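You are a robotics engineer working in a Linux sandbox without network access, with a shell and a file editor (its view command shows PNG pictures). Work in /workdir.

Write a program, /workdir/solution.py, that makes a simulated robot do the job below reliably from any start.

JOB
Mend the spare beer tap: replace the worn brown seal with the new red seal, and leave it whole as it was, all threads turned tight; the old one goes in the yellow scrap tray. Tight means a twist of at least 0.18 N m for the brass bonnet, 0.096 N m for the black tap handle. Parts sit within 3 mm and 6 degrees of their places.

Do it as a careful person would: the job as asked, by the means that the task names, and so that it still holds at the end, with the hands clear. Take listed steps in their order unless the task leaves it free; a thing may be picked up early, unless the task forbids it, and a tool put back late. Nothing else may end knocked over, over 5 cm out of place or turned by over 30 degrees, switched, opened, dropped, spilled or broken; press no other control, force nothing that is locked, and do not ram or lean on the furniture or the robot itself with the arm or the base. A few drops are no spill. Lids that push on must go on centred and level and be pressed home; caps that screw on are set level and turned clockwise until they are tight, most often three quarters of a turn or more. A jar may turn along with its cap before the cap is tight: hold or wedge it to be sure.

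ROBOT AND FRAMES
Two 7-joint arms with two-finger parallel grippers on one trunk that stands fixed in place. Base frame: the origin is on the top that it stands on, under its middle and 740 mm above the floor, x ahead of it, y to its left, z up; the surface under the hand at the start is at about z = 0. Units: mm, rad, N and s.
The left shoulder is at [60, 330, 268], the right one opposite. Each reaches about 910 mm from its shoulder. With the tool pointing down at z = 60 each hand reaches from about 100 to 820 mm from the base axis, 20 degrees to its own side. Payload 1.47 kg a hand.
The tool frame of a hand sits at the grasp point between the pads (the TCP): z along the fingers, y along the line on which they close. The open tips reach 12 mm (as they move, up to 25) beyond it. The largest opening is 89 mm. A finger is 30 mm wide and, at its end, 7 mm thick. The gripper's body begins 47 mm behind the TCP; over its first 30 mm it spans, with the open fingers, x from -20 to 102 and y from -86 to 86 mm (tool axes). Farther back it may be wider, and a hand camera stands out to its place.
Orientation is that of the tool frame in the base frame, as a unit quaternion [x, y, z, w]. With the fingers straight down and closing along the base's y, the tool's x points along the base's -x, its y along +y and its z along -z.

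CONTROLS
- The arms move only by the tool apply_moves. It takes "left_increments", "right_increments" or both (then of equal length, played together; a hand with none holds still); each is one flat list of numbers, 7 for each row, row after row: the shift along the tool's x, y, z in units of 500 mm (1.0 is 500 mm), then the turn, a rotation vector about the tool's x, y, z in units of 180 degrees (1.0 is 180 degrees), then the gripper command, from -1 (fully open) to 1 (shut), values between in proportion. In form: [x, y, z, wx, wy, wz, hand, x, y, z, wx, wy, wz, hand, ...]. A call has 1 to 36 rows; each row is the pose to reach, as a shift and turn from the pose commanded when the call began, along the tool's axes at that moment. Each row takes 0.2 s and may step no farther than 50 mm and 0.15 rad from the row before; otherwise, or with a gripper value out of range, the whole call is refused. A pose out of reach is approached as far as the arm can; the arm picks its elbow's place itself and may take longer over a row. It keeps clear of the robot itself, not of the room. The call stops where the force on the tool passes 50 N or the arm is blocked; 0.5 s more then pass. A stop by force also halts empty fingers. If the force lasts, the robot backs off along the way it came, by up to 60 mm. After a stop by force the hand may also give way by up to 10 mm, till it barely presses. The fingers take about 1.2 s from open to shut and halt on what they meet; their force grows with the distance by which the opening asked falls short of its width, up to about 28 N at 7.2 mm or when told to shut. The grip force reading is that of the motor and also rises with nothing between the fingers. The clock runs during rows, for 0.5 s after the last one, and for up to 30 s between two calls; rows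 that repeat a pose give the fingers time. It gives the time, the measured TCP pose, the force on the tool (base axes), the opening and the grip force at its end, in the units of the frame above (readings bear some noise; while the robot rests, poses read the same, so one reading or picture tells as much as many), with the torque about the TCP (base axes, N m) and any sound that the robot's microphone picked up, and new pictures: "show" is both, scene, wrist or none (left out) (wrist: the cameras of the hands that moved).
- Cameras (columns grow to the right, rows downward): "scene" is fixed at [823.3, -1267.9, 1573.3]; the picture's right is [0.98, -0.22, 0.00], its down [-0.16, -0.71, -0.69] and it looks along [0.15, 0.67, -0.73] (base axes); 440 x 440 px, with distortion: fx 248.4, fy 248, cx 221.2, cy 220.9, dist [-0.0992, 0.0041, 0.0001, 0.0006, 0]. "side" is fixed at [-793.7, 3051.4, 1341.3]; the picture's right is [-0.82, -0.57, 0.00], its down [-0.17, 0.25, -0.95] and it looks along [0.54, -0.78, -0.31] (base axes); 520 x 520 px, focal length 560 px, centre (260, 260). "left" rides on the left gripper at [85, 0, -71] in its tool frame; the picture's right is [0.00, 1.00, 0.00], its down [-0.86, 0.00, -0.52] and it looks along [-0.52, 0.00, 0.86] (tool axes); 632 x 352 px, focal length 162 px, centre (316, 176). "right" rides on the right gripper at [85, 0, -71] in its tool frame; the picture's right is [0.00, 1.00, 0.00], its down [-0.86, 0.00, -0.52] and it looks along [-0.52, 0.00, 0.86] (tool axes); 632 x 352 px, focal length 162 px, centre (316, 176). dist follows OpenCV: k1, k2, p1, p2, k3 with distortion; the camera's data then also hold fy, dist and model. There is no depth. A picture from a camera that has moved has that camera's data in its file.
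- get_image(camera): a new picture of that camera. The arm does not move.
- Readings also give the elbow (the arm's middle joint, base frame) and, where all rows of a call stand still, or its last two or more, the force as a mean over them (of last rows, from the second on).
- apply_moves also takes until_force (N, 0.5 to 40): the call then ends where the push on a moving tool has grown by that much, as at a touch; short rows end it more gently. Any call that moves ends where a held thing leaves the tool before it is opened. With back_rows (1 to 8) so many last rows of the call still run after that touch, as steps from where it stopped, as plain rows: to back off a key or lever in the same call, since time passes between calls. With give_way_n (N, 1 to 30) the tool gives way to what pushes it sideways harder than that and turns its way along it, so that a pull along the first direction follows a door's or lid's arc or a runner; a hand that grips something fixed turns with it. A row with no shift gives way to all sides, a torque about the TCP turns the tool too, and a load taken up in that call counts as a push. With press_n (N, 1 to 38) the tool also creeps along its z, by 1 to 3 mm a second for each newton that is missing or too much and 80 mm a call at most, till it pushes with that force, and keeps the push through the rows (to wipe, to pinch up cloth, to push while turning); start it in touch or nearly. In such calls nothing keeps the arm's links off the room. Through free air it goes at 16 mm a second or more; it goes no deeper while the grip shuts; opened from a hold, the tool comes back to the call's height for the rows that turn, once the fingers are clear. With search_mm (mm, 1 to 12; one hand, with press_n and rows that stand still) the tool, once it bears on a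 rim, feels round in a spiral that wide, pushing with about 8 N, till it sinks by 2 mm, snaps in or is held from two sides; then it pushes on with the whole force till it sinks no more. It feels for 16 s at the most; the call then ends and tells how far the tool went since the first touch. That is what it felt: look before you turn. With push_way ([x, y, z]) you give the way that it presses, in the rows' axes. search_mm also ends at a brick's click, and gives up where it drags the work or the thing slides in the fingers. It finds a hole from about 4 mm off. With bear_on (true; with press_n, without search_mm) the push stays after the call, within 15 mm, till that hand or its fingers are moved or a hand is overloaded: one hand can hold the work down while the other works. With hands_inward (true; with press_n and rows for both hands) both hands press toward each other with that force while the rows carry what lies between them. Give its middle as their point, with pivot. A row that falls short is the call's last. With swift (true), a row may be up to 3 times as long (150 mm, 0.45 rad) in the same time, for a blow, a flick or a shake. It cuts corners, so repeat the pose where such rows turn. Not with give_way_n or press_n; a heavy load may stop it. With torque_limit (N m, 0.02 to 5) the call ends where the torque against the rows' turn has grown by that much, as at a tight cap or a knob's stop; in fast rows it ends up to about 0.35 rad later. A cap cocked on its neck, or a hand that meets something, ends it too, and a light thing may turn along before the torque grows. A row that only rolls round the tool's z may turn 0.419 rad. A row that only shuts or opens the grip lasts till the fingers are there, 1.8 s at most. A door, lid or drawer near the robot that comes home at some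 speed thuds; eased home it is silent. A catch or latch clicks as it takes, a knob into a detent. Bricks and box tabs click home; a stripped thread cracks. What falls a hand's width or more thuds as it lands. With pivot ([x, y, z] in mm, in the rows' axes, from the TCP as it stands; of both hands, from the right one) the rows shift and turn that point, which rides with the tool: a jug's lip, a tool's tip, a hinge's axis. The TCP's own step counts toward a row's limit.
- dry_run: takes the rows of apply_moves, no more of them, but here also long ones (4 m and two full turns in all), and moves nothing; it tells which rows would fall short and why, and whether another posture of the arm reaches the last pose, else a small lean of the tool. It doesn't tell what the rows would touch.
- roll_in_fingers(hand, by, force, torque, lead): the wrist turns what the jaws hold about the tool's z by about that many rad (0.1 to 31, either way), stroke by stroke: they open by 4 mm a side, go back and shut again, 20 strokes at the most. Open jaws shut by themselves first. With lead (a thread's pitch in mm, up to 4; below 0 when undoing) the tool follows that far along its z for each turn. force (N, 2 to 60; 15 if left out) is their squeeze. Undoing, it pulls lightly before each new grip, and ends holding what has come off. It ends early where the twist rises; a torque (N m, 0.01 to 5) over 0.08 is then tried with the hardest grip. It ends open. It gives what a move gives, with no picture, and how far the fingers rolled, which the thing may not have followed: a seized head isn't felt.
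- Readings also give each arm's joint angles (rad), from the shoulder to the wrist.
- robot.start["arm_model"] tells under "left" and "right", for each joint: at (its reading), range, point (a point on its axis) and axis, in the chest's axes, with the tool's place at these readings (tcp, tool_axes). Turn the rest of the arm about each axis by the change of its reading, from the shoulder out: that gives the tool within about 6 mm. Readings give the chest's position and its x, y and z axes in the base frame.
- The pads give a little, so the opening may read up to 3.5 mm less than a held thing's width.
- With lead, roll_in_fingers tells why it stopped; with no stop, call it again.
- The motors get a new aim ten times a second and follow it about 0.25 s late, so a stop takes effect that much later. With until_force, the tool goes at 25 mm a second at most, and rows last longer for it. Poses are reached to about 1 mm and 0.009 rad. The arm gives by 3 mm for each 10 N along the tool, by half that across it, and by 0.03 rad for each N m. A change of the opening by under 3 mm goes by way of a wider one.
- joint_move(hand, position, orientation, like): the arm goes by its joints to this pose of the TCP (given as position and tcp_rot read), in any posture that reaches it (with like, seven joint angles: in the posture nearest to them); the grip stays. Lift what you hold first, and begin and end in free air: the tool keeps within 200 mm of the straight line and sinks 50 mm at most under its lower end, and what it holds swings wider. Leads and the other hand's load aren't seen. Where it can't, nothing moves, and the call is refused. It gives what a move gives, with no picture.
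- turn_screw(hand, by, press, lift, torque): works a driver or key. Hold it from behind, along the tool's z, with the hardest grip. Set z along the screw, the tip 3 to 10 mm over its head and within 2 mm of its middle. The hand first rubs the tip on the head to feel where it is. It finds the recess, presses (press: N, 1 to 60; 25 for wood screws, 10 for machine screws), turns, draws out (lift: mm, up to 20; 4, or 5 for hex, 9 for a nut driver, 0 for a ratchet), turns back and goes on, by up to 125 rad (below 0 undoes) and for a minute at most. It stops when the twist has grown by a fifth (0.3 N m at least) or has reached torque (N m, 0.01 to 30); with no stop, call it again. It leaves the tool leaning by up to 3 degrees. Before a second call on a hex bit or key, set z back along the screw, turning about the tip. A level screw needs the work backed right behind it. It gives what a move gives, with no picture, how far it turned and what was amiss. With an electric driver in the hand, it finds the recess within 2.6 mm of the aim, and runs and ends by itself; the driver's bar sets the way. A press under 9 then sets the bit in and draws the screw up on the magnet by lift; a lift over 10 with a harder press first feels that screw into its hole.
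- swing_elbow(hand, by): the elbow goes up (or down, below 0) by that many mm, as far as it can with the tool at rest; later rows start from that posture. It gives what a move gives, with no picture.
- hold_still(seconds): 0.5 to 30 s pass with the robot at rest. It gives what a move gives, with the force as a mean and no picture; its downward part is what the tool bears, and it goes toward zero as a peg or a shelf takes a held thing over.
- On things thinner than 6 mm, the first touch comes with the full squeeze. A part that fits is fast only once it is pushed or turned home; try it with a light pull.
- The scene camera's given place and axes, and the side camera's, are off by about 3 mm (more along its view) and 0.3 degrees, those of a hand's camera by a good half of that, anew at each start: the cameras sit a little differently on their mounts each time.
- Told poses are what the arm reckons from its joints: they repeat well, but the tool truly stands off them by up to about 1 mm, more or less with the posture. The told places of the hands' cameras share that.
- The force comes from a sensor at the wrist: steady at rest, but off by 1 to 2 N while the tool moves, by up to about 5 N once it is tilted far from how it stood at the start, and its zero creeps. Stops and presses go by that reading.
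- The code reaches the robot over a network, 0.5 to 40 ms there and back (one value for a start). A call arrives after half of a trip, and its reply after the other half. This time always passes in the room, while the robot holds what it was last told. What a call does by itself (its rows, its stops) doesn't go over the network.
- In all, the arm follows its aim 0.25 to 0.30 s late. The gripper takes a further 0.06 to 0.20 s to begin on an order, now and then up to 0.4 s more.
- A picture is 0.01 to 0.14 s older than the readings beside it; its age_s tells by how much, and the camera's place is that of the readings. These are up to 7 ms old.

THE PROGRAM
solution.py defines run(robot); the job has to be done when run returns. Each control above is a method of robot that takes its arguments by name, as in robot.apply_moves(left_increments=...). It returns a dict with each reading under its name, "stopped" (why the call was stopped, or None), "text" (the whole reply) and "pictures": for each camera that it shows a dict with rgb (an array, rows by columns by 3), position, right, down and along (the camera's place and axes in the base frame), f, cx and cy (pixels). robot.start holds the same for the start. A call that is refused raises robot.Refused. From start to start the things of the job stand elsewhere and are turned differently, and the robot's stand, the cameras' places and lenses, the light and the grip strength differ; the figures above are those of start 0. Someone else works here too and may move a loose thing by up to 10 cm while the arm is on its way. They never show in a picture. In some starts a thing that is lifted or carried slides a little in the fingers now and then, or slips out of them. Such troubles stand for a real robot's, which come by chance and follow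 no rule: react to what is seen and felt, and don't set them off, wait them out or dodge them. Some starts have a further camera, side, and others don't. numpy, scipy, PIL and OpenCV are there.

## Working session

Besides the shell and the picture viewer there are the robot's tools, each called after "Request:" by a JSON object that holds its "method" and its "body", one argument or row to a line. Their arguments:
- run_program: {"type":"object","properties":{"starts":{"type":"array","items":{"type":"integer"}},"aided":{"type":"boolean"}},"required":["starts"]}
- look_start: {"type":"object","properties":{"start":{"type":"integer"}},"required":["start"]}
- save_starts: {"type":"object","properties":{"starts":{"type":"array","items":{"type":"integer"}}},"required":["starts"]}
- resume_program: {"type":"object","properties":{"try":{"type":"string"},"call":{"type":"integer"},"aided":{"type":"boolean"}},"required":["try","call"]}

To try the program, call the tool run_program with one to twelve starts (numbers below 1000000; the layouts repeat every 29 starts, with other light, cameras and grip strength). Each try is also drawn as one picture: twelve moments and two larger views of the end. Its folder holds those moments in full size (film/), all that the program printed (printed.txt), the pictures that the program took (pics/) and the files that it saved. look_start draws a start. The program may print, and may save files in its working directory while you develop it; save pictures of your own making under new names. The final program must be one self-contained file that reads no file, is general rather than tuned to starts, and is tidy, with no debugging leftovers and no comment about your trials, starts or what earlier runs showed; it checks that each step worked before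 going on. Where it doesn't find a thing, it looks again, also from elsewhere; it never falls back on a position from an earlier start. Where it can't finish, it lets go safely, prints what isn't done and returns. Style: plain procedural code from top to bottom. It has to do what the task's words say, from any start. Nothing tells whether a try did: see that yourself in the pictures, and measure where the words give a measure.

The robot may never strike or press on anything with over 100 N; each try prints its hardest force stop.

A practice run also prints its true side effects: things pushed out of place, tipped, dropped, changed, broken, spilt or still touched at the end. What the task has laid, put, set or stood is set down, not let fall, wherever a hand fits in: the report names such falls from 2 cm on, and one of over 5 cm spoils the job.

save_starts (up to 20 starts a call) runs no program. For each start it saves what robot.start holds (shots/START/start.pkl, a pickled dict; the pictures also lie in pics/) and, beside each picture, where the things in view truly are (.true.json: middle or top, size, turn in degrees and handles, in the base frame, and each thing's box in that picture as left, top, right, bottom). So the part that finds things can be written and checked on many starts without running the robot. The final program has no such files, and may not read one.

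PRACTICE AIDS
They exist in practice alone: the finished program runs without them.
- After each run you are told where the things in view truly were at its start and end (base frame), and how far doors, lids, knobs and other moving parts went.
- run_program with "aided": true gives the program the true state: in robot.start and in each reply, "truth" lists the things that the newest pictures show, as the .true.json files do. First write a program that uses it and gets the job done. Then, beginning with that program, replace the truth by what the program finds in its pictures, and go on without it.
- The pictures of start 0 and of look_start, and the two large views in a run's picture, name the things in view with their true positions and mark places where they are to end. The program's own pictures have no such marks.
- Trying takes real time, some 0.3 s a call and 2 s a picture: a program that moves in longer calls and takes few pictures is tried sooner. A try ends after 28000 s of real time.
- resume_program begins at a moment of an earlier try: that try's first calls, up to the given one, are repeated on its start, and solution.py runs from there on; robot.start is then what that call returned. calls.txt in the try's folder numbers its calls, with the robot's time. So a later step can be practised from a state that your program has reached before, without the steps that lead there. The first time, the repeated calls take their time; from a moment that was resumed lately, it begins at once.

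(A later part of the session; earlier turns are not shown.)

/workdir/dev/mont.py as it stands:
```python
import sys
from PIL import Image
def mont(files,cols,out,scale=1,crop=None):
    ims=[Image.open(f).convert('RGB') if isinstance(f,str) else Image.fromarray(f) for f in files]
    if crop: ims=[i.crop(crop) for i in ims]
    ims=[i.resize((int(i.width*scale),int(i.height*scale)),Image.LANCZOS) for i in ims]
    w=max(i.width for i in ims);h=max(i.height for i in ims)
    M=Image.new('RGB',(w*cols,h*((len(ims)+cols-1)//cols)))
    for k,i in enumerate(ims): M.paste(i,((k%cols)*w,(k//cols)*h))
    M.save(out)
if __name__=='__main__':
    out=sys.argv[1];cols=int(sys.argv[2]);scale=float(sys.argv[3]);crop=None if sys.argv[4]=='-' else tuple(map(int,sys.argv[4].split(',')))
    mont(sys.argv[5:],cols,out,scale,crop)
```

```bash
cd /workdir && cat src/10_head.py src/20_arm.py src/30_see.py
```

```text
"""Mend the spare beer tap.

The tap's stem carries, from the bottom up, a seal, a white washer, the brass
bonnet and the black handle. One hand takes them off and stands them on the
table, lays the worn seal in the scrap tray, and builds the stack up again on
the new seal. Lengths are in mm, angles in rad, places in the base frame.
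"""
from types import SimpleNamespace

import cv2
import numpy as np
from scipy import ndimage, optimize
from scipy.spatial.transform import Rotation

HANDS = ("right", "left")
UP = np.array([0.0, 0.0, 1.0])
FULL_OPENING = 88.7
FINGER_REACH = 25.0         # from the TCP to the finger tips
FINGER_ROOM = 13.0          # the jaws open this much wider than a part
TRAVEL_HEIGHT = 290.0

PITCH = 1.5                 # of both threads
THREAD_LENGTH = 4.5
STROKE = np.radians(285)    # one turn of the wrist between two grips
STEM_TOP = 147.0
TRAY_SIZE = (120.0, 90.0, 26.0)
TRAY_FLOOR = 4.0

# seat: height of the part's foot on the tap; grip: height of the TCP over that foot;
# outline: (height, radius) from the foot up; twist: what a thread is turned to (N m).
RING = dict(width=22.0, height=8.0, grip=26.6, bore=5.7, outline=[(0, 11), (8, 11)])
PARTS = {
    "handle": dict(width=26.7, height=96.0, grip=78.0, seat=138.0, bore=0.0, twist=0.22,
                   outline=[(0, 9), (14, 9), (27, 8.8), (57, 12.6), (74, 13.4), (86, 12.6), (93, 11), (96, 8)]),
    "bonnet": dict(width=33.0, height=27.0, grip=30.0, seat=101.0, bore=6.3, twist=0.36,
                   outline=[(0, 16), (2, 17), (23, 17), (27, 13.5)]),
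    "washer": dict(RING, seat=116.0),
    "worn seal": dict(RING, seat=108.0),
    "new seal": dict(RING, seat=108.0),
}

CELL = 4.0                  # of the map of the table
MAP_X = np.arange(0.0, 720.0, CELL)
MAP_Y = np.arange(-900.0, 900.0, CELL)
MAP_LEVELS = np.array([0.0, 12.0, 30.0, 50.0, 70.0, 100.0, 140.0, 190.0])
TALLEST = 270.0

job = SimpleNamespace()     # all that is known of the robot and the table


class Unfinished(Exception):
    """The job cannot go on."""


class Setback(Exception):
    """A step went wrong in a way that allows another try."""


# ---------------------------------------------------------------- the arms

def at_height(place, height):
    return np.array([place[0], place[1], height], float)


def apart(one, other):
    """Distance as seen from above."""
    return np.linalg.norm(np.asarray(one)[..., :2] - np.asarray(other)[..., :2], axis=-1)


def pointing(yaw, lean=0.0):
    """Fingers down, leant about the line on which they close, then turned about the vertical."""
    return Rotation.from_euler("ZY", [yaw, np.pi - lean])


def easy_yaw(hand, place):
    """The yaw at which the wrist is in the middle of its range."""
    shoulder = job.arms[hand]["point"][0]
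    return np.arctan2(shoulder[1] - place[1], shoulder[0] - place[0])


def arm_chain(hand, joints):
    """Tool position and axes, and each joint's point and axis, at these joint angles."""
    arm = job.arms[hand]
    turn, shift = np.eye(3), job.chest
    points, axes = [], []
    for point, axis, change in zip(arm["point"], arm["axis"], joints - arm["at"]):
        points.append(turn @ point + shift)
        axes.append(turn @ axis)
        step = cv2.Rodrigues(axes[-1] * change)[0]
        turn, shift = step @ turn, step @ (shift - points[-1]) + points[-1]
    return turn @ arm["tcp"] + shift, turn @ arm["tool_axes"].T, np.array(points), np.array(axes)


def posture(hand, position, rotation):
    """Elbow-up joint angles for a pose, well within the joints' ranges, or None."""
    arm = job.arms[hand]
    outward = position - arm["point"][0]
    joints = np.array([np.arctan2(outward[1], outward[0]) * arm["axis"][0][2], -0.1, 0, 2.2, 0, 1.04, 0])
    moving = [0, 1, 3, 4, 5, 6]
    for _ in range(30):
        tcp, tool_axes, points, axes = arm_chain(hand, joints)
        turn = Rotation.from_matrix(rotation.as_matrix() @ tool_axes.T).as_rotvec()
        miss = np.r_[(position - tcp) / 300, turn]
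        if np.abs(miss).max() < 2e-3:
            joints[6] = (joints[6] + np.pi) % (2 * np.pi) - np.pi
            spare = np.minimum(joints - arm["range"][:, 0], arm["range"][:, 1] - joints)
            easy = spare.min() > 0.1 and spare[6] > 0.3 and joints[3] > 0.8 and joints[5] > 0.15
            return joints if easy else None
        jacobian = np.c_[np.cross(axes, tcp - points) / 300, axes][moving].T
        step = np.linalg.solve(jacobian.T @ jacobian + 1e-3 * np.eye(6), jacobian.T @ miss)
        joints[moving] += step / max(1.0, np.abs(step[:5]).max() / 0.3)
    return None


def measured(hand):
    return np.array(job.reading[hand + "_position"], float), Rotation.from_quat(job.reading[hand + "_tcp_rot"])


def tcp_height(hand):
    return job.reading[hand + "_position"][2]


def opening(hand):
    return job.reading[hand + "_opening"]


def check_hold(hand):
    """Raise a Setback if the part that the hand held has left it."""
    part = job.held[hand]
    if part and opening(hand) < job.held_width - 6:
        job.held[hand] = None
        job.places[part] = at_height(measured(hand)[0], 0)
        raise Setback(f"the {part} slipped out of the fingers")


def move(hand, position=None, roll=0.0, pace=40.0, roll_pace=0.145, rest=0, **limits):
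    """Go straight to a position while rolling about the tool's z, by so much a row.

    Returns whether one of the limits (until_force, torque_limit) ended the move.
    """
    start, rotation = job.aims[hand]
    way = np.zeros(3) if position is None else position - start
    steps = int(np.clip(np.ceil(max(np.linalg.norm(way) / pace, abs(roll) / roll_pace)), 1, 36 - rest))
    whole = np.r_[rotation.inv().apply(way) / 500, 0, 0, roll / np.pi]
    shares = np.minimum(np.arange(1, steps + rest + 1) / steps, 1)
    rows = np.c_[np.outer(shares, whole), np.full(len(shares), job.grips[hand])]
    job.reading = job.robot.apply_moves(**{hand + "_increments": rows.ravel().tolist()}, **limits)
    stop = job.reading["stopped"] or ""
    touched = "as much as was asked" in stop
    twisted = "torque grew" in stop
    fell_short = "out of reach" in job.reading["text"]
    if touched and not roll:
        job.aims[hand] = start + way * ((measured(hand)[0] - start) @ way) / max(way @ way, 1e-9), rotation
    elif stop or fell_short:
        job.aims[hand] = measured(hand)
    else:
        job.aims[hand] = start + way, rotation * Rotation.from_rotvec(roll * UP)
    if fell_short or (stop and not touched and not twisted):
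        job.reading = job.robot.hold_still(seconds=1.0)
        check_hold(hand)
        raise Setback(stop or f"the {hand} hand could not reach")
    check_hold(hand)
    return touched or twisted


def move_to_height(hand, height, **how):
    return move(hand, at_height(job.aims[hand][0], height), **how)


def rise(hand, by, **how):
    return move(hand, job.aims[hand][0] + by * UP, **how)


def set_jaws(hand, width):
    job.grips[hand] = float(np.clip(1 - 2 * width / FULL_OPENING, -1, 1))
    move(hand)


def shut_on(hand, width):
    """Shut the jaws and tell whether they met something of that width."""
    set_jaws(hand, 0)
    if opening(hand) > width + 2:
        move(hand, rest=2)
    return width - 3.5 < opening(hand) < width + 2


def hold(hand, part):
    job.held[hand], job.held_width = part, opening(hand)
    job.places.pop(part, None)


def release(hand):
    job.held[hand] = None
    width = opening(hand) + FINGER_ROOM
    set_jaws(hand, width)
    if opening(hand) < width - 2:
        move(hand, rest=2)


def withdraw(hand):
    """Back out along the fingers, then go up to the height for travelling."""
    position, rotation = job.aims[hand]
    if position[2] < TRAVEL_HEIGHT - 5:
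        if rotation.apply(UP)[2] > -0.99 and position[2] < 120:
            move(hand, position + rotation.apply(UP) * (120 - position[2]) / rotation.apply(UP)[2], pace=25)
        move_to_height(hand, TRAVEL_HEIGHT, pace=30)


def swing_to(hand, position, rotation):
    """Go by the joints to a pose high over the table. Returns whether the arm could."""
    joints = posture(hand, position, rotation)
    if joints is None:
        return False
    withdraw(hand)
    try:
        job.reading = job.robot.joint_move(hand=hand, position=position.tolist(),
                                           orientation=rotation.as_quat().tolist(), like=joints.tolist())
    except job.robot.Refused:
        return False
    stop = job.reading["stopped"]
    job.aims[hand] = measured(hand) if stop else (position, rotation)
    if stop:
        job.reading = job.robot.hold_still(seconds=1.0)
    check_hold(hand)
    if stop:
        raise Setback(stop)
    return True


def stand_aside(hand):
    """Take a hand out of the other one's way, to its own side."""
    shoulder = job.arms[hand]["point"][0]
    place = at_height(shoulder + [110, np.sign(shoulder[1]) * 320, 0], 400)
    if hand not in job.aside and swing_to(hand, place, pointing(easy_yaw(hand, place))):
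        job.aside.add(hand)


def lead_in(position, rotation):
    """The point from which a leaning hand goes along its fingers to a low position."""
    fingers = rotation.apply(UP)
    return position + fingers * max(120 - position[2], 0) / fingers[2]


def travel(hand, position, rotation):
    """Go over the table to above a pose. Returns whether the arm could."""
    stand_aside(HANDS[1 - HANDS.index(hand)])
    job.aside.discard(hand)
    return swing_to(hand, at_height(lead_in(position, rotation), max(position[2], TRAVEL_HEIGHT)), rotation)


def can_descend(hand, waypoints):
    start, rotation = job.aims[hand]
    rows = [np.r_[rotation.inv().apply(point - start) / 500, 0, 0, 0, job.grips[hand]] for point in waypoints]
    reply = job.robot.dry_run(**{hand + "_increments": np.ravel(rows).tolist()})
    return "short by" not in reply["text"]


def approach(hand, position, rotation, short):
    """Come to so far short of a pose on the table, minding a touch. Returns whether the way was free."""
    entry = lead_in(position, rotation)
    if not (travel(hand, position, rotation) and can_descend(hand, [entry, position])):
        return False
    fingers = rotation.apply(UP)
    near = position - short * fingers
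    if near[2] < entry[2] and fingers[2] > -0.99:
        move(hand, entry + 40 * UP, pace=30)
        if move(hand, entry, pace=5, until_force=4):
            return False
    else:
        move(hand, at_height(near, max(near[2] + 25, 130)), pace=30)
    return not move(hand, near, pace=5, rest=1, until_force=4)


# ---------------------------------------------------------------- pictures

def project(view, points):
    """Column and row of base-frame points; far outside the picture for points behind the camera."""
    local = (np.asarray(points, float) - view.position) @ view.axes.T
    depth = local[..., 2:]
    return np.where(depth > 1, view.centre + view.focal * local[..., :2] / np.maximum(depth, 1), -1e4)


def on_plane(view, pixels, height):
    """Where the rays through these pixels meet a level plane."""
    flat = (np.asarray(pixels, float) - view.centre) / view.focal
    rays = flat @ view.axes[:2] + view.axes[2]
    return view.position + rays * (height - view.position[2]) / np.minimum(rays[..., 2:], -1e-3)


def marked(mask, pixels):
    """The mask's value at these pixels; False outside the picture."""
    columns, rows = np.moveaxis(np.rint(pixels).astype(int), -1, 0)
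    inside = (columns >= 0) & (columns < mask.shape[1]) & (rows >= 0) & (rows < mask.shape[0])
    return inside & mask[np.where(inside, rows, 0), np.where(inside, columns, 0)]


def gripper_boxes(width):
    """The gripper at this opening as boxes in the tool frame: fingers, knuckles and body."""
    half = width / 2
    reach = FINGER_REACH - 13 * (width / FULL_OPENING) ** 3
    boxes = []
    for side in (1, -1):
        boxes += [((-15, 15), (side * half, side * (half + 7)), (reach - 15, reach)),
                  ((-15, 15), (side * half, side * (half + 13)), (reach - 36, reach - 15)),
                  ((-17, 17), (side * half, side * (half + 27)), (reach - 52, reach - 36)),
                  ((-19, 19), (side * min(half, 20), side * (half + 42)), (-47, reach - 52))]
    return boxes + [((-20, 20), (-half - 48, half + 48), (-77, -47)), ((-38, 38), (-66, 66), (-150, -77))]


def unhidden(view, hand):
    """Mask of the pixels that the hand's own gripper leaves free."""
    position, rotation = measured(hand)
    mask = np.ones(view.rgb.shape[:2], np.uint8)
    for box in gripper_boxes(opening(hand))[:-1]:
        corners = np.array(np.meshgrid(*box), float).reshape(3, -1).T
        pixels = project(view, position + rotation.apply(corners))
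        cv2.fillConvexPoly(mask, cv2.convexHull(pixels.astype(np.int32)), 0)
    mask[int(project(view, position + rotation.apply([38, 0, -52]))[1]):] = 0
    return ndimage.binary_erosion(mask, iterations=2, border_value=1)


def make_view(hand, picture):
    """A hand camera's picture, with its colours reckoned against those of the table top.

    light is the log of the brightness; red and blue are those channels' logs over the green one's.
    """
    view = SimpleNamespace(rgb=picture["rgb"], tool=measured(hand))
    view.axes = np.array([picture["right"], picture["down"], picture["along"]], float)
    view.position = np.array(picture["position"], float) + view.tool[1].apply(job.camera_shifts[hand])
    view.focal = np.array([picture["f"], picture.get("fy", picture["f"])])
    view.centre = np.array([picture["cx"], picture["cy"]]) - 0.5
    if picture.get("dist") is not None:
        lens = np.array([[view.focal[0], 0, view.centre[0]], [0, view.focal[1], view.centre[1]], [0, 0, 1]])
        view.rgb = cv2.undistort(view.rgb, lens, np.array(picture["dist"], float))
    view.free = unhidden(view, hand)

    logs = np.log(cv2.GaussianBlur(view.rgb.astype(np.float32), (0, 0), 0.7) + 8)
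    colours = np.dstack([logs[..., 1], logs[..., 0] - logs[..., 1], logs[..., 2] - logs[..., 1]])
    grid = np.mgrid[100:460:6, -300:300:6, 0:1].reshape(3, -1).T + [0, view.position[1], 0]
    pixels = project(view, grid)
    columns, rows = np.rint(pixels[marked(view.free, pixels)]).astype(int).T
    samples = colours[rows, columns]
    if hand in job.table_colours:
        samples = samples[np.abs(samples - job.table_colours[hand])[:, 1:].max(axis=1) < 0.1]
    if len(samples) > 100:
        job.table_colours[hand] = np.median(samples, axis=0)
    table_colour = job.table_colours.get(hand, np.median(colours[view.free], axis=0))
    view.light, view.red, view.blue = np.moveaxis(colours - table_colour, -1, 0)
    return view


def look(hand):
    return make_view(hand, job.robot.get_image(camera=hand)["pictures"][hand])


def coloured_like(view, thing):
    """Mask of the pixels that have this thing's colour."""
    light, red, blue = view.light, view.red, view.blue
    if thing == "table":
        mask = (light > -0.75) & (red > -0.08) & (red < 0.07) & (np.abs(blue) < 0.14)
    elif thing == "tray":
        mask = (blue < -0.4) & (red < 0.06) & (red > -0.15)
    elif thing == "handle":
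        mask = (light < -0.7) & (red < 0.06) & (blue > -0.03)
    elif thing == "bonnet":
        mask = (red > 0.04) & (blue < -0.13)
    elif thing == "washer":
        mask = (light > -0.35) & (red < -0.08) & (blue > 0.17)
    elif thing == "worn seal":
        mask = (light < -0.55) & (red > 0.0) & (red < 0.33) & (blue > -0.1)
    else:
        mask = (red > 0.3) & (blue > -0.1)
    return mask & view.free
```

```bash
cd /workdir && cat src/40_map.py src/50_find.py
```

```text
# ---------------------------------------------------------------- room to move

def map_cells():
    return np.stack(np.meshgrid(MAP_X, MAP_Y, indexing="ij"), axis=-1)


def cell_of(points):
    return (np.clip(np.rint((points[..., 0] - MAP_X[0]) / CELL).astype(int), 0, len(MAP_X) - 1),
            np.clip(np.rint((points[..., 1] - MAP_Y[0]) / CELL).astype(int), 0, len(MAP_Y) - 1))


def add_to_map(view):
    """Lower the map of heights wherever this view sees past a point to the bare table or the tray."""
    table = ndimage.median_filter(coloured_like(view, "table"), 3)
    low = ndimage.binary_closing(table | coloured_like(view, "tray") | coloured_like(view, "new seal"))
    cells = map_cells()
    near = apart(cells, view.position) < 1.4 * view.position[2]
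    for level in MAP_LEVELS[MAP_LEVELS < view.position[2] - 60]:
        open_cells = near & (job.heights > level)
        pixels = project(view, np.c_[cells[open_cells], np.full(open_cells.sum(), level)])
        clear = marked(low if level > TRAY_SIZE[2] else table, pixels)
        job.heights[open_cells] = np.where(clear, level, job.heights[open_cells])


def rods(skip):
    """The tap and the loose parts, but for one, as rods: (one end, other end, radius)."""
    def point(back, height):
        return at_height(job.axis + back * job.to_column, height)

    found = [(point(65, 0), point(65, 100), 24), (point(45, 85), point(-25, 85), 15),
             (point(38, 85), point(45, 85), 21), (point(-30, 84), point(-44, 70), 9),
             (point(-44, 70), point(-51, 38), 8), (point(0, 90), point(0, 116), 18),
             (point(0, 116), point(0, STEM_TOP), 6)]
    if "handle" in job.on_tap:
        found.append((point(0, STEM_TOP), point(0, 226), 15))
    for part, place in job.places.items():
        if part != skip:
            radius = PARTS[part]["width"] / 2 + (12 if part == "handle" else 2)
            found.append((place - radius * UP, place + (PARTS[part]["height"] - 8) * UP, radius))
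    return found


def room_finder(part, place=None):
    """A function that tells how much room there is round points, with this part (at this place) left out."""
    cells = map_cells()
    heights = job.heights.copy()
    from_column = cells - (job.axis + 65 * job.to_column)
    on_plate = np.maximum(np.abs(from_column @ job.to_column), np.abs(from_column @ (job.to_column[::-1] * [-1, 1])))
    heights[apart(cells, job.axis - 15 * job.to_column) < 45] = np.minimum(
        heights[apart(cells, job.axis - 15 * job.to_column) < 45], MAP_LEVELS[2])
    heights[on_plate < 58] = np.minimum(heights[on_plate < 58], MAP_LEVELS[1])
    heights[on_plate < 45] = MAP_LEVELS[1]
    if place is not None:
        heights[apart(cells, place) < PARTS[part]["width"] / 2 + 10] = 0
    distances = np.array([ndimage.distance_transform_edt(heights <= level) for level in MAP_LEVELS]) * CELL - CELL / 2
    obstacles = rods(part)

    def room(points):
        level = np.maximum(np.searchsorted(MAP_LEVELS, points[..., 2], "right") - 1, 0)
        least = np.where(points[..., 2] > TALLEST, 1e3, distances[(level, *cell_of(points))])
        for start, end, radius in obstacles:
            share = np.clip((points - start) @ (end - start) / ((end - start) @ (end - start)), 0, 1)
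            least = np.minimum(least, np.linalg.norm(points - start - share[..., None] * (end - start), axis=-1) - radius)
        return least

    return room


def hand_points(width):
    """Points all through the gripper, its camera and the wrist, in the tool frame."""
    boxes = gripper_boxes(width) + [((20, 104), (-42, 42), (-115, -47)), ((-48, 48), (-48, 48), (-290, -150))]
    clouds = []
    for box in boxes:
        spacing = 7 if box[2][1] > -20 else 17
        ticks = [np.linspace(low, high, int(abs(high - low) / spacing) + 2) for low, high in box]
        clouds.append(np.array(np.meshgrid(*ticks)).reshape(3, -1).T)
    return np.concatenate(clouds)


def room_for_hand(room, cloud, position, rotation):
    """The least room round the hand at a pose and on its way there."""
    points = rotation.apply(cloud)
    stations = np.linspace(position, lead_in(position, rotation), 4)
    return min(room(points + station).min() for station in stations)


def grip_position(part, foot, rotation):
    """Where the TCP must be to hold a standing part; a leaning hand takes it with a corner of its pads."""
    across, _, fingers = rotation.as_matrix().T
    if fingers[2] < -0.99:
        return foot + PARTS[part]["grip"] * UP
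    low_side = -np.sign(across[2])
    corner = FINGER_REACH * fingers + 15 * low_side * across
    pinch = (FINGER_REACH - 4) * fingers + 10 * low_side * across
    return at_height(foot - pinch, foot[2] + PARTS[part]["grip"] - FINGER_REACH - corner[2])


def ways_to_reach(hands, part, foot, room, leans=(0.0, 0.35, -0.35, 0.6, -0.6)):
    """Poses (hand, position, rotation) for gripping a part that stands here, the best first."""
    cloud = hand_points(PARTS[part]["width"] + FINGER_ROOM)
    cramped = []
    for size in sorted({abs(lean) for lean in leans}):
        for hand in hands:
            ways = []
            for lean in [lean for lean in leans if abs(lean) == size]:
                for turn in np.radians(np.arange(-150, 151, 15)):
                    rotation = pointing(easy_yaw(hand, foot) + turn, lean)
                    position = grip_position(part, foot, rotation)
                    spare = room_for_hand(room, cloud, position, rotation)
                    ways.append((min(spare, 25) - 2 * abs(turn), spare, position, rotation))
            for _, spare, position, rotation in sorted(ways, key=lambda way: -way[0]):
                if spare > 0 and posture(hand, position, rotation) is not None:
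                    if spare > 5:
                        yield hand, position, rotation
                    else:
                        cramped.append((hand, position, rotation))
    yield from cramped


def free_spots(part, hands):
    """Bare places near the tap where these hands can stand a part, the best first."""
    room = room_finder(part)
    spots = np.mgrid[-240:241:20, -300:301:20, 0:1].reshape(3, -1).T + at_height(job.axis, 0)
    merit = (np.minimum(room(spots + UP), 55) + 0.6 * np.minimum(room(spots + 80 * UP), 120)
             - 0.1 * apart(spots, job.axis) - 0.3 * np.maximum(220 - spots[:, 0], 0))
    if part == "handle":
        for place in [job.tray, *job.places.values()]:
            merit += 0.5 * np.minimum(apart(spots, place), 170)
    merit[room(spots + UP) < 30] = -np.inf
    while merit.max() > -np.inf:
        spot = spots[merit.argmax()]
        merit[merit.argmax()] = -np.inf
        if all(posture(hand, spot + shift + RING["grip"] * UP, pointing(easy_yaw(hand, spot))) is not None
               for hand in hands for shift in ([20, 20, 0], [20, -20, 0], [-20, 20, 0], [-20, -20, 0])):
            merit[apart(spots, spot) < 45] = -np.inf
            yield spot


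# ---------------------------------------------------------------- finding things

def spot_tap(views, around, span, step):
    """The place where the views best show a slim black handle over a brass bonnet, and how well (up to 1)."""
    ticks = [np.arange(-reach, reach + step, step) for reach in span]
    places = np.array(np.meshgrid(*ticks, [0.0])).reshape(3, -1).T + at_height(around, 0)
    total, seen = np.zeros(len(places)), np.zeros(len(places))
    for view in views:
        black, brass = coloured_like(view, "handle"), coloured_like(view, "bonnet")
        brass = ndimage.binary_closing(brass, iterations=2)
        toward = at_height(view.position, 0) - places
        toward /= np.linalg.norm(toward, axis=1, keepdims=True) + 1e-9
        beside = np.cross(toward, UP)

        def share(mask, offsets):
            return np.mean([marked(mask, project(view, places + front * toward + side * beside + height * UP))
                            for front, side, height in offsets], axis=0)

        handle = [(0, side, height) for side in (-9, 0, 9) for height in (195, 210, 225)] + [(-7, 0, 230)]
        air = [(0, side, height) for side in (-22, 22) for height in (210, 228)] + [(-22, 0, 238)]
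        bonnet = [(14, 0, 108), (14, 0, 118), (10, 10, 114), (10, -10, 114), (2, 14, 114), (2, -14, 114)]
        visible = share(view.free, handle + bonnet) > 0.9
        total += visible * (0.6 * share(black, handle) + 0.4 * share(brass, bonnet) - 0.4 * share(black, air))
        seen += visible
    score = total / np.maximum(seen, 2)
    return places[score >= score.max() - 0.03].mean(axis=0)[:2] if step < 2 else places[score.argmax(), :2], score.max()


def spot_column(views):
    """The direction from the tap's stem to its dark column."""
    angles = np.radians(np.arange(0, 360, 2))
    ways = np.c_[np.cos(angles), np.sin(angles), np.zeros(len(angles))]
    tops = at_height(job.axis, 108) + 65 * ways[:, None] + 17 * ways[None, ::15]
    score = sum(marked(coloured_like(view, "handle"), project(view, tops)).mean(axis=1) for view in views)
    way = ways[score > 0.9 * score.max()].mean(axis=0)[:2]
    return way / np.linalg.norm(way)


def look_round(hand, place, turns=(-2.3, -0.8, 0.8, 2.3)):
    """Views from high over a place, with the hand turned to several sides."""
    for turn in turns:
        if travel(hand, at_height(place, 310), pointing(easy_yaw(hand, place) + turn)):
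            yield look(hand)


def lookouts(near):
    """(hand, place) from which to search the table, the nearest to this place first."""
    places = [np.array([x, y]) for x in (220.0, 400.0) for y in np.arange(-600.0, 601.0, 200.0)]
    return [(nearer_hand(place), place) for place in sorted(places, key=lambda place: apart(place, near))]


def nearer_hand(place):
    """The hand that works most easily over this place."""
    return min(HANDS, key=lambda hand: abs(apart(place, job.arms[hand]["point"][0]) - 430))


def find_tap():
    """Find the tap, choose the working hand and map the table round it. Returns the views taken."""
    views = [make_view(hand, job.reading["pictures"][hand]) if hand in job.reading["pictures"] else look(hand)
             for hand in HANDS]
    elsewhere = lookouts((measured("left")[0] + measured("right")[0]) / 2)
    while True:
        guess, score = spot_tap(views, (350, 0), (250, 750), 5)
        if score > 0.25:
            job.hand = nearer_hand(guess)
            close = list(look_round(job.hand, guess))
            views += close
            job.axis, score = spot_tap(close, guess, (45, 45), 1)
            if score > 0.6:
                break
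        if not elsewhere:
            raise Unfinished("the tap was not found")
        views += look_round(*elsewhere.pop(0), turns=(-1.5, 1.5))
    job.to_column = spot_column(close)
    for view in views:
        add_to_map(view)
    return views[::-1]


def spot_tray(view):
    """The middle of the yellow tray's floor, if the view shows the whole tray."""
    mask = ndimage.binary_closing(ndimage.binary_opening(coloured_like(view, "tray")), iterations=2)
    outlines, _ = cv2.findContours(mask.astype(np.uint8), cv2.RETR_EXTERNAL, cv2.CHAIN_APPROX_NONE)
    for outline in sorted(outlines, key=len, reverse=True)[:4]:
        rim = on_plane(view, outline[:, 0], TRAY_SIZE[2] - 4)[:, :2].astype(np.float32)
        middle, sides, _ = cv2.minAreaRect(rim)
        if (np.abs(np.sort(sides)[::-1] - TRAY_SIZE[:2]).max() < 16
                and cv2.contourArea(rim) > 0.55 * TRAY_SIZE[0] * TRAY_SIZE[1]):
            return at_height(middle, TRAY_FLOOR)
    return None


def spot_part(view, part, near):
    """Roughly where a view shows this part on the table (the likeliest such place), or None."""
    shape = PARTS[part]
    mask = coloured_like(view, part)
    ground = coloured_like(view, "table") | coloured_like(view, "tray")
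    labels, count = ndimage.label(ndimage.binary_closing(mask, iterations=2) | mask)
    found = []
    for index in np.flatnonzero(np.bincount(labels.ravel())[1:] >= 8) + 1:
        blob = labels == index
        pixels = np.argwhere(blob)[:, ::-1]
        points = on_plane(view, pixels, shape["height"] / 2)
        middle, sides, _ = cv2.minAreaRect(points[:, :2].astype(np.float32))
        if not (0.5 * shape["width"] < min(sides) and max(sides) < 1.6 * shape["width"] and 40 < middle[0] < 640):
            continue
        border = ndimage.binary_dilation(blob, iterations=5) & ~ndimage.binary_dilation(blob, iterations=3)
        if ground[border].mean() > 0.4:
            found.append(at_height(middle, 0))
    return min(found, key=lambda place: apart(place, near), default=None)


def search(name, spot, near, views=()):
    """Apply spot to the views, then to new ones from round a place and from elsewhere, till it finds the thing."""
    def fresh_views():
        yield from views
        yield from look_round(job.hand, near)
        yield from look_round(job.hand, job.axis)
        for hand, place in lookouts(near)[:8]:
            yield from look_round(hand, place, turns=(-1.5, 1.5))

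    for view in fresh_views():
        found = spot(view)
        if found is not None:
            return found
    raise Unfinished(f"the {name} was not found")
```

```bash
cd /workdir && cat src/70_work.py dev/aid.py dev/trace.py dev/off.py dev/t4.py
```

```text
# ---------------------------------------------------------------- parts on the table

def set_down(hand, part, foot, position, rotation):
    """Lower the held part till it stands at foot and let go. Returns whether it got there."""
    if not approach(hand, position, rotation, 16):
        return False
    if not move(hand, position + 6 * rotation.apply(UP), pace=1.2, until_force=2.5):
        return False
    release(hand)
    job.places[part] = foot
    move(hand, job.aims[hand][0] - 50 * rotation.apply(UP), pace=12)
    look(hand)
    return True


def stand_on_table(part):
    """Stand the part that the working hand holds on a free spot."""
    hand = job.hand
    room = room_finder(part)
    for _, spot in zip(range(6), free_spots(part, [hand])):
        for _, (_, position, rotation) in zip(range(2), ways_to_reach([hand], part, spot, room, leans=[0.0])):
            if set_down(hand, part, spot, position, rotation):
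                return
    raise Unfinished(f"there is no free spot for the {part}")


def pick_up(part):
    """Take a part from the table, so that the working hand holds it upright and centred."""
    shape = PARTS[part]
    for _ in range(6):
        foot = job.places[part]
        for hand, position, rotation in ways_to_reach(sorted(HANDS, key=lambda hand: hand != job.hand), part, foot,
                                                      room_finder(part, foot)):
            set_jaws(hand, shape["width"] + FINGER_ROOM)
            if approach(hand, position, rotation, 60):
                break
        else:
            raise Unfinished(f"the {part} is out of reach")
        job.places[part] = locate(look(hand), part, foot)
        if apart(job.places[part], foot) > 10:
            continue
        position = grip_position(part, job.places[part], rotation)
        fingers = rotation.apply(UP)
        clear = shape["height"] - shape["grip"] + FINGER_REACH + 6
        move(hand, position - clear * fingers, pace=8, rest=1)
        job.places[part] = locate(look(hand), part, foot)
        position = grip_position(part, job.places[part], rotation)
        move(hand, position - clear * fingers)
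        if move(hand, position, pace=2, rest=1, until_force=2.5):
            rise(hand, 0.8)
        if not shut_on(hand, shape["width"]):
            release(hand)
            continue
        hold(hand, part)
        move(hand, position - 30 * fingers, pace=8)
        look(hand)
        if hand == job.hand and fingers[2] < -0.99:
            return
        lean = np.arcsin(rotation.as_matrix()[2, 0]) * -1
        room = room_finder(part)
        for _, spot in zip(range(12), free_spots(part, {hand, job.hand})):
            way = next(ways_to_reach([hand], part, spot, room, leans=[lean]), None)
            if way and set_down(hand, part, spot, *way[1:]):
                break
        else:
            raise Unfinished(f"there is no free spot for the {part}")
    raise Setback(f"the {part} could not be picked up")


def lay_in_tray(part):
    hand = job.hand
    for _ in range(4):
        job.tray = search("scrap tray", spot_tray, job.tray)
        for _, position, rotation in ways_to_reach([hand], part, job.tray + 30 * UP, room_finder(part), leans=[0.0]):
            if set_down(hand, part, job.tray, position - 30 * UP, rotation):
                return
    raise Unfinished("the scrap tray is out of reach")


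# ---------------------------------------------------------------- parts on the tap

def go_over_tap(height, turn=0.0):
    """Bring the working hand down the stem's axis to a height, turned clockwise from the wrist's middle."""
    hand = job.hand
    if not travel(hand, at_height(job.axis, height), pointing(easy_yaw(hand, job.axis))):
        raise Unfinished("the tap is out of reach")
    if turn:
        move(hand, roll=turn, roll_pace=0.3)
    move_to_height(hand, height, pace=25, rest=1)


def side_on_turn():
    """The least turn from the wrist's middle at which the fingers stand to either side of the tap's body."""
    turn = easy_yaw(job.hand, job.axis) - np.arctan2(job.to_column[1], job.to_column[0])
    return (turn + np.pi / 2) % np.pi - np.pi / 2


def lower_round(part, turn=0.0):
    """Lower the open fingers round a part on the tap."""
    shape = PARTS[part]
    withdraw(job.hand)
    set_jaws(job.hand, shape["width"] + FINGER_ROOM)
    go_over_tap(shape["seat"] + shape["height"] + FINGER_REACH + 25, turn)
    look(job.hand)
    if move_to_height(job.hand, shape["seat"] + shape["grip"], pace=4, rest=1, until_force=4):
        raise Setback(f"the fingers met something on their way round the {part}")


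def feel_axis(part):
    """Find the stem's axis exactly: gripping a screwed-on part draws the hand to its middle."""
    hand = job.hand
    closings, offsets = [], []
    for roll in (0, np.pi / 2, -np.pi, np.pi / 2):
        if roll:
            move(hand, roll=roll, roll_pace=0.4)
        if not shut_on(hand, PARTS[part]["width"]):
            release(hand)
            raise Setback(f"the {part} is not where it was seen")
        position, rotation = measured(hand)
        closings.append(rotation.apply([0, 1, 0])[:2])
        offsets.append(closings[-1] @ position[:2])
        release(hand)
        job.axis = job.axis + np.linalg.lstsq(closings, offsets - np.dot(closings, job.axis), rcond=0.1)[0]
        move(hand, at_height(job.axis, job.aims[hand][0][2]))


def comes_away(hand):
    """Pull lightly at what the hand grips. If it is fast, ease off again."""
    before = tcp_height(hand)
    rise(hand, 3.0, pace=1.5, rest=1)
    if tcp_height(hand) - before > 1.6:
        return True
    rise(hand, -3.0)
    return False


def grip_anew(part, roll):
    """Open, roll the wrist and grip the part on the tap again."""
    hand = job.hand
    if job.grips[hand] == 1:
        release(hand)
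    move(hand, roll=roll, roll_pace=0.4)
    if not shut_on(hand, PARTS[part]["width"]):
        release(hand)
        raise Setback(f"the fingers missed the {part}")


def unscrew(part):
    hand = job.hand
    lower_round(part)
    feel_axis(part)
    for stroke in range(9):
        grip_anew(part, STROKE if stroke else STROKE / 2)
        rise(hand, PITCH * STROKE / (2 * np.pi), roll=-STROKE)
        if comes_away(hand):
            return
    release(hand)
    raise Unfinished(f"the {part} does not come off")


def take_off(part):
    """Take the topmost part off the tap."""
    hand, shape = job.hand, PARTS[part]
    if "twist" in shape:
        unscrew(part)
    else:
        lower_round(part, side_on_turn())
        if not shut_on(hand, shape["width"]):
            release(hand)
            raise Setback(f"the fingers missed the {part}")
    hold(hand, part)
    job.on_tap.remove(part)
    for _ in range(4):
        if not move_to_height(hand, STEM_TOP + shape["grip"] + 12, pace=3, until_force=10):
            look(hand)
            return
    raise Unfinished(f"the {part} sticks on the stem")


def lower_onto_stem(part, height):
    """Lower the held part over the stem till its foot rests at this height, feeling round where it catches."""
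    hand = job.hand
    goal = height + PARTS[part]["grip"]
    start, rotation = job.aims[hand]
    nudges = [(0, 0), (0, 0), (1.2, 0), (-1.2, 0), (0, 1.2), (0, -1.2), (2.4, 0), (-2.4, 0),
              (1.5, 1.2), (-1.5, -1.2), (1.5, -1.2), (-1.5, 1.2)]
    for nudge in nudges:
        move(hand, at_height(start + rotation.apply([*nudge, 0]), job.aims[hand][0][2]))
        move_to_height(hand, goal - 3, pace=1.5, until_force=4)
        if tcp_height(hand) < goal + 1.5:
            return
        rise(hand, 1.5)
    raise Setback(f"the {part} does not go down the stem")


def tighten(part):
    """Turn a seated part till its thread bears the twist asked for, twice running."""
    hand, shape = job.hand, PARTS[part]
    firm = 0
    for _ in range(10):
        if not shut_on(hand, shape["width"]):
            break
        before = job.aims[hand][1]
        stopped = move(hand, roll=0.8, roll_pace=0.025, torque_limit=shape["twist"])
        turned = (before.inv() * job.aims[hand][1]).magnitude()
        move(hand, roll=0.05, roll_pace=0.025)
        look(hand)
        firm = firm + 1 if stopped else 0
        release(hand)
        if firm == 2:
            return
        move(hand, at_height(job.axis, shape["seat"] + shape["grip"]), roll=0 if stopped else -turned)
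    raise Unfinished(f"the {part} does not come tight")


def screw_on(part):
    hand, shape = job.hand, PARTS[part]
    lead = PITCH * STROKE / (2 * np.pi)
    rise(hand, -1.2)
    for stroke in range(7):
        seated = rise(hand, -lead, roll=STROKE, torque_limit=0.4 * shape["twist"])
        if stroke == 0:
            rise(hand, 1.2)
            if comes_away(hand):
                raise Setback(f"the {part}'s thread did not take")
            job.held[hand] = None
            job.on_tap.append(part)
        if seated:
            break
        release(hand)
        move(hand, at_height(job.axis, job.aims[hand][0][2]))
        grip_anew(part, -STROKE)
    release(hand)
    lower_round(part)
    tighten(part)


def put_on(part):
    """Put the held part on the tap."""
    hand, shape = job.hand, PARTS[part]
    threaded = "twist" in shape
    go_over_tap(STEM_TOP + shape["grip"] + 25, -STROKE / 2 if threaded else side_on_turn())
    look(hand)
    move_to_height(hand, STEM_TOP + shape["grip"] + 5, pace=4, until_force=3)
    lower_onto_stem(part, shape["seat"] + THREAD_LENGTH * threaded)
    if threaded:
        screw_on(part)
    else:
        release(hand)
        job.on_tap.append(part)
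    rise(hand, 45, pace=12)
    look(hand)


# ---------------------------------------------------------------- the job

def carry_out(part, deliver):
    """Get a part into the working hand and deliver it, trying again after a setback."""
    for _ in range(1):
        try:
            if part in job.on_tap:
                take_off(part)
            else:
                pick_up(part)
            return deliver(part)
        except Setback as setback:
            print(f"Trying again: {setback}.")
    raise Unfinished(f"too many tries with the {part}")


def begin(robot):
    job.robot, job.reading = robot, robot.start
    job.arms = {hand: {key: np.array(value) for key, value in robot.start["arm_model"][hand].items()}
                for hand in HANDS}
    job.chest = np.array(robot.start["chest position"], float)
    job.aims = {hand: measured(hand) for hand in HANDS}
    job.grips = {hand: float(np.clip(1 - 2 * opening(hand) / FULL_OPENING, -1, 1)) for hand in HANDS}
    job.held = {hand: None for hand in HANDS}
    job.aside = set()
    job.camera_shifts = {hand: np.zeros(3) for hand in HANDS}
    job.table_colours = {}
    job.heights = np.full((len(MAP_X), len(MAP_Y)), TALLEST)
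    job.on_tap = ["worn seal", "washer", "bonnet", "handle"]
    job.places = {}


def run(robot):
    begin(robot)
    steps = [("handle", stand_on_table), ("bonnet", stand_on_table), ("washer", stand_on_table),
             ("worn seal", lay_in_tray), ("new seal", put_on), ("washer", put_on), ("bonnet", put_on),
             ("handle", put_on)]
    try:
        views = find_tap()
        job.tray = search("scrap tray", spot_tray, job.axis, views)
        job.places["new seal"] = search("new seal", lambda view: spot_part(view, "new seal", job.axis), job.axis, views)
        for part, deliver in steps:
            carry_out(part, deliver)
    except (Unfinished, Setback) as reason:
        print(f"Not finished: {reason}.")
        job.held[job.hand] = None
        list(look_round(job.hand, measured(job.hand)[0]))
    withdraw(job.hand)
def locate(view,part,near):
    t=_D['truth'][part];return at_height(t['centre'],0)
_stand=stand_on_table
def stand_on_table(part):
    _stand(part);hand=job.hand;spot=job.places[part];room=room_finder(part,spot);sh=PARTS[part]
    low=sh['height']+FINGER_REACH+6
    for turn in (-2.1,0,2.1):
        R=pointing(easy_yaw(hand,spot)+turn)
        if room_for_hand(room,hand_points(40),at_height(spot,low),R)>8 and approach(hand,at_height(spot,low),R,45):
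            calib(hand,part);move_to_height(hand,low,pace=8,rest=1);calib(hand,part)
def calib(hand,part): look(hand)


# ======== development wrapper ========
import sys as _sys, pickle as _pk, time as _time
_NAMES={'new red seal':'new seal','worn brown seal':'worn seal','white lever washer':'washer','brass bonnet':'bonnet','black tap handle':'handle','scrap tray':'tray'}
_D={'n':0,'truth':{},'pics':[]}
def _where():
    f=_sys._getframe(2);names=[];part=None
    while f and f.f_code.co_name!='run':
        names.append(f.f_code.co_name)
        if part is None and isinstance(f.f_locals.get('part'),str):part=f.f_locals['part']
        f=f.f_back
    return [n for n in names[::-1] if n not in('move','carry_out','rise','move_to_height','<listcomp>','<lambda>','<genexpr>')],part
class _Spy:
    def __init__(s,r): s._r=r;s.start=r.start;s.Refused=r.Refused;s.log=open('trace.txt','w')
    def __getattr__(s,name):
        fn=getattr(s._r,name)
        def w(**k):
            names,part=_where();tag=f"{part}:{'/'.join(names[-3:])}"
            try: r=fn(**k)
            except s.Refused as e:
                print('  REFUSED',name,tag,str(e)[:200],file=s.log,flush=True);raise
            _D['n']+=1
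            h=k.get('hand') or k.get('camera') or ('left' if 'left_increments' in k else 'right')
            if name=='get_image':
                T={_NAMES[t['name']]:t for t in r.get('truth') or [] if t['name'] in _NAMES};_D['truth'].update(T)
                p=dict(r['pictures'][h]);p['rgb']=cv2.imencode('.png',p['rgb'])[1]
                _pk.dump(dict(n=_D['n'],names=names,part=part,hand=h,pic=p,truth=T,reading={a:b for a,b in job.reading.items() if a not in('pictures','truth','arm_model')},held=job.held[h],axis=getattr(job,'axis',None),places=_pk.loads(_pk.dumps(job.places)),shift=job.camera_shifts.get(h)),s.__dict__.setdefault('pf',None) or s.__dict__.__setitem__('pf',open('views.pkl','wb')) or s.pf);s.pf.flush()
                t=T.get(part);extra=''
                if t:
                    P,R=measured(h);extra=f"true {t['centre']} yaw {t['yaw']} tilt {t['tilt']} in tool {np.round(R.inv().apply(np.array(t['centre'])-P),1)}"
                print(_D['n'],'PIC',h[0],tag,extra,file=s.log,flush=True)
            elif name=='dry_run': print(_D['n'],'DRY',tag,r['text'][:150].replace('\n',' | '),file=s.log,flush=True)
            else:
                e=(Rotation.from_quat(r[h+'_tcp_rot'])*Rotation.from_quat([0,1,0,0]).inv()).as_euler('xyz',degrees=True)
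                ex=[x for x in r['text'].split('\n') if not x.startswith(('time','left_','right_','chest','head pan','left joints','right joints','stop'))]
                st=(r['stopped'] or '');st='TOUCH' if 'as much as was asked' in st else 'TORQUE' if 'torque grew' in st else st
                print(_D['n'],r['time'],h[0],tag,r[h+'_position'],f"e {e[1]:.1f} {e[2]:.1f}",'F',r[h+'_wrist_force'],'Mz',r[h+'_moment'][2],'op',r[h+'_opening'],r[h+'_finger_force'],st,ex or '',file=s.log,flush=True)
            return r
        return w
_run=run
def run(robot):
    np.set_printoptions(suppress=True,precision=2)
    spy=_Spy(robot);_D['spy']=spy
    import builtins
    def _p(*a,**k):
        builtins.print(*a,**k)
        if 'file' not in k: builtins.print('#####',*a,file=spy.log,flush=True)
    globals()['print']=_p
    t=_time.process_time()
    _run(spy)
    print('cpu',round(_time.process_time()-t),file=spy.log,flush=True)
import sys,glob,pickle,json,time,types
import numpy as np,cv2
sys.path.insert(0,'/workdir/dev')
from mont import mont
sol=types.ModuleType('sol')
exec(compile(''.join(open(f).read() for f in sorted(glob.glob('/workdir/src/*.py'))),'sol','exec'),sol.__dict__)
job=sol.job
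np.set_printoptions(suppress=True,precision=2,linewidth=200)
def truth(s):
    th={}
    for f in glob.glob(f'/workdir/shots/{s}/pics/*.true.json'):
        for t in json.load(open(f))['things']: th[t['name']]=t
    return th
def start(s):
    st=pickle.load(open(f'/workdir/shots/{s}/start.pkl','rb'));sol.begin(types.SimpleNamespace(start=st));return st
def records(d):
    out=[]
    with open(d+'/views.pkl','rb') as f:
        while True:
            try: r=pickle.load(f)
            except Exception: break
            out.append(r)
    return out
def view_of(r):
    job.reading=r['reading'];p=dict(r['pic']);p['rgb']=cv2.imdecode(p['rgb'],1);return sol.make_view(r['hand'],p)
from off import *
ims=[]
for s in range(29):
    st=start(s);th=truth(s);t=time.time()
    V=[sol.make_view(h,st['pictures'][h]) for h in sol.HANDS]
    g,sc=sol.spot_tap(V,(350,0),(250,750),5);c=np.array(th['brass bonnet']['centre'][:2]);job.axis=c;job.to_column=np.array([1.,0])
    tr=[sol.spot_tray(v) for v in V];se=[sol.spot_part(v,'new seal',c) for v in V]
    for v in V: sol.add_to_map(v)
    job.hand=sol.nearer_hand(c);job.tray=np.array(th['scrap tray']['top']);foot=sol.at_height(th['new red seal']['centre'],0);job.places['new seal']=foot;job.on_tap=[]
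    for p in('handle','bonnet','washer'): job.places[p]=next(sol.free_spots(p,[job.hand]))
    w=next(sol.ways_to_reach(sorted(sol.HANDS,key=lambda h:h!=job.hand),'new seal',foot,sol.room_finder('new seal',foot)),None)
    w2=next(sol.ways_to_reach([job.hand],'worn seal',job.tray+30*sol.UP,sol.room_finder('worn seal'),[0.]),None)
    print(s,job.hand[0],g-c,round(sc,2),[None if x is None else round(sol.apart(x,job.tray)) for x in tr],[None if x is None else round(sol.apart(x,foot)) for x in se],[tuple((job.places[p][:2]-c).astype(int).tolist()) for p in('handle','bonnet','washer')],w and (w[0][0],round(w[2].apply([0,0,1])[2],2).item()),bool(w2),round(time.time()-t,1))
    if s in(4,17,12,15): ims.append(cv2.applyColorMap((np.sqrt(job.heights/270)*255).astype(np.uint8),cv2.COLORMAP_VIRIDIS)[:,40:380,::-1].copy())
mont(ims,2,'/workdir/view/a.png',1.6)
```

```bash
cd /workdir && cat > dev/mk.sh <<'E'
#!/bin/bash
cd /workdir
case $1 in
 aid) cat src/*.py dev/aid.py dev/trace.py > solution.py;;
 dev) cat src/*.py $2 dev/trace.py > solution.py;;
 final) cat src/*.py > solution.py;;
esac
python3 -c "import ast;ast.parse(open('solution.py').read())" && wc -l solution.py
E
chmod +x dev/mk.sh; dev/mk.sh aid; cat shots/0/pics/*right*.true.json | head -c 1500
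```

```text
1006 solution.py
{"time_s": 0.0, "things": [{"name": "new red seal", "centre": [410.0, 71.0, 4.0], "size": [22.0, 22.0, 8.0], "yaw": 17.0, "tilt": 0, "foot_top_z": [0.0, 8.0], "box": [407, 140, 415, 147]}, {"name": "brass bonnet", "centre": [330.0, -110.0, 114.0], "size": [34.0, 34.0, 27.0], "yaw": -90.0, "tilt": 0, "foot_top_z": [101.0, 128.0], "box": [362, 120, 378, 136]}, {"name": "black tap handle", "centre": [330.0, -110.0, 186.0], "size": [27.0, 27.0, 96.0], "yaw": -90.0, "tilt": 0, "foot_top_z": [138.0, 234.0], "box": [368, 127, 393, 150]}, {"name": "scrap tray", "top": [186.0, -85.0, 4.0], "size": [114.0, 84.0], "yaw": -86.0}, {"name": "brass salt holder", "centre": [230.0, 195.0, 18.0], "size": [41.0, 41.0, 36.0], "yaw": -90.0, "tilt": 0, "foot_top_z": [0.0, 36.0], "box": [470, 72, 496, 90]}, {"name": "yellow scrap tray", "centre": [186.0, -85.0, 13.0], "size": [120.0, 90.0, 26.0], "yaw": -86.0, "tilt": 0, "foot_top_z": [0.0, 26.0], "box": [353, 36, 407, 83]}, {"name": "long black stem", "centre": [230.0, 270.0, 23.0], "size": [23.0, 23.0, 46.0], "yaw": -90.0, "tilt": 0, "foot_top_z": [0.0, 46.0], "box": [497, 75, 526, 87]}]}
```

Request:
{"method": "run_program", "body": {
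  "starts": [0,1],
  "aided": true
}}

```text
start 0: the program ran to its end; ended at 660 s after 387 calls; force stops 0; side effects: none; picture: runs/012_start0/film.png
truly, at the start (base frame, mm): new red seal middle [410.0, 71.0, 4.0], turned 17.0 degrees; brass bonnet middle [330.0, -110.0, 114.0], turned -90.0 degrees; black tap handle middle [330.0, -110.0, 186.0], turned -90.0 degrees; scrap tray top [186.0, -85.0, 4.0], turned -86.0 degrees; brass salt holder middle [230.0, 195.0, 18.0], turned -90.0 degrees; yellow scrap tray middle [186.0, -85.0, 13.0], turned -86.0 degrees; long black stem middle [230.0, 270.0, 23.0], turned -90.0 degrees
truly, at the end (base frame, mm): new red seal middle [330.0, -110.0, 112.0], turned -22.0 degrees; brass bonnet middle [330.0, -110.0, 114.0], turned -47.0 degrees; black tap handle middle [330.0, -110.0, 186.0], turned -30.0 degrees; worn brown seal middle [187.0, -86.0, 8.0], turned -25.0 degrees; scrap tray top [186.0, -85.0, 4.0], turned -86.0 degrees; yellow scrap tray middle [186.0, -85.0, 13.0], turned -86.0 degrees; peg board middle [260.0, -285.0, 10.0], turned -90.0 degrees; blue salt shaker middle [230.0, 605.0, 32.0], turned -90.0 degrees; beer tap leaflet middle [588.0, -316.0, 133.0], turned -95.0 degrees; brass salt holder middle [230.0, 195.0, 18.0], turned -90.0 degrees; boiled egg middle [388.0, 696.0, 35.0], turned -90.0 degrees; pulp egg flat middle [320.0, 730.0, 9.0], turned -90.0 degrees

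start 1: the program ran to its end; ended at 667 s after 387 calls; force stops 0; side effects: none; picture: runs/012_start1/film.png
truly, at the start (base frame, mm): new red seal middle [328.0, 114.0, 4.0], turned 89.0 degrees; brass bonnet middle [330.0, -110.0, 114.0], turned -90.0 degrees; black tap handle middle [330.0, -110.0, 186.0], turned -90.0 degrees; scrap tray top [476.0, 43.0, 4.0], turned -66.0 degrees; yellow scrap tray middle [476.0, 43.0, 13.0], turned -66.0 degrees; brass salt holder middle [230.0, 195.0, 18.0], turned -90.0 degrees; egg carrier middle [380.0, 260.0, 9.0], turned -90.0 degrees; long black stem middle [230.0, 270.0, 23.0], turned -90.0 degrees
truly, at the end (base frame, mm): new red seal middle [329.0, -110.0, 112.0], turned 26.0 degrees; brass bonnet middle [330.0, -110.0, 114.0], turned -44.0 degrees; black tap handle middle [330.0, -110.0, 186.0], turned -30.0 degrees; worn brown seal middle [478.0, 44.0, 8.0], turned -48.0 degrees; scrap tray top [476.0, 43.0, 4.0], turned -66.0 degrees; peg board middle [260.0, -285.0, 10.0], turned -90.0 degrees; yellow scrap tray middle [476.0, 43.0, 13.0], turned -66.0 degrees; beer tap leaflet middle [584.0, -286.0, 133.0], turned -93.0 degrees; blue salt shaker middle [230.0, 605.0, 32.0], turned -90.0 degrees; brass salt holder middle [230.0, 195.0, 18.0], turned -90.0 degrees; boiled egg middle [388.0, 696.0, 35.0], turned -90.0 degrees; pulp egg flat middle [320.0, 730.0, 9.0], turned -90.0 degrees
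```

```bash
ls /workdir/runs
```

```text
003_start24
004_start24
005_start24
006_start24
007_start24
008_start24
009_start24
010_start24
011_start24
012_start0
012_start1
```

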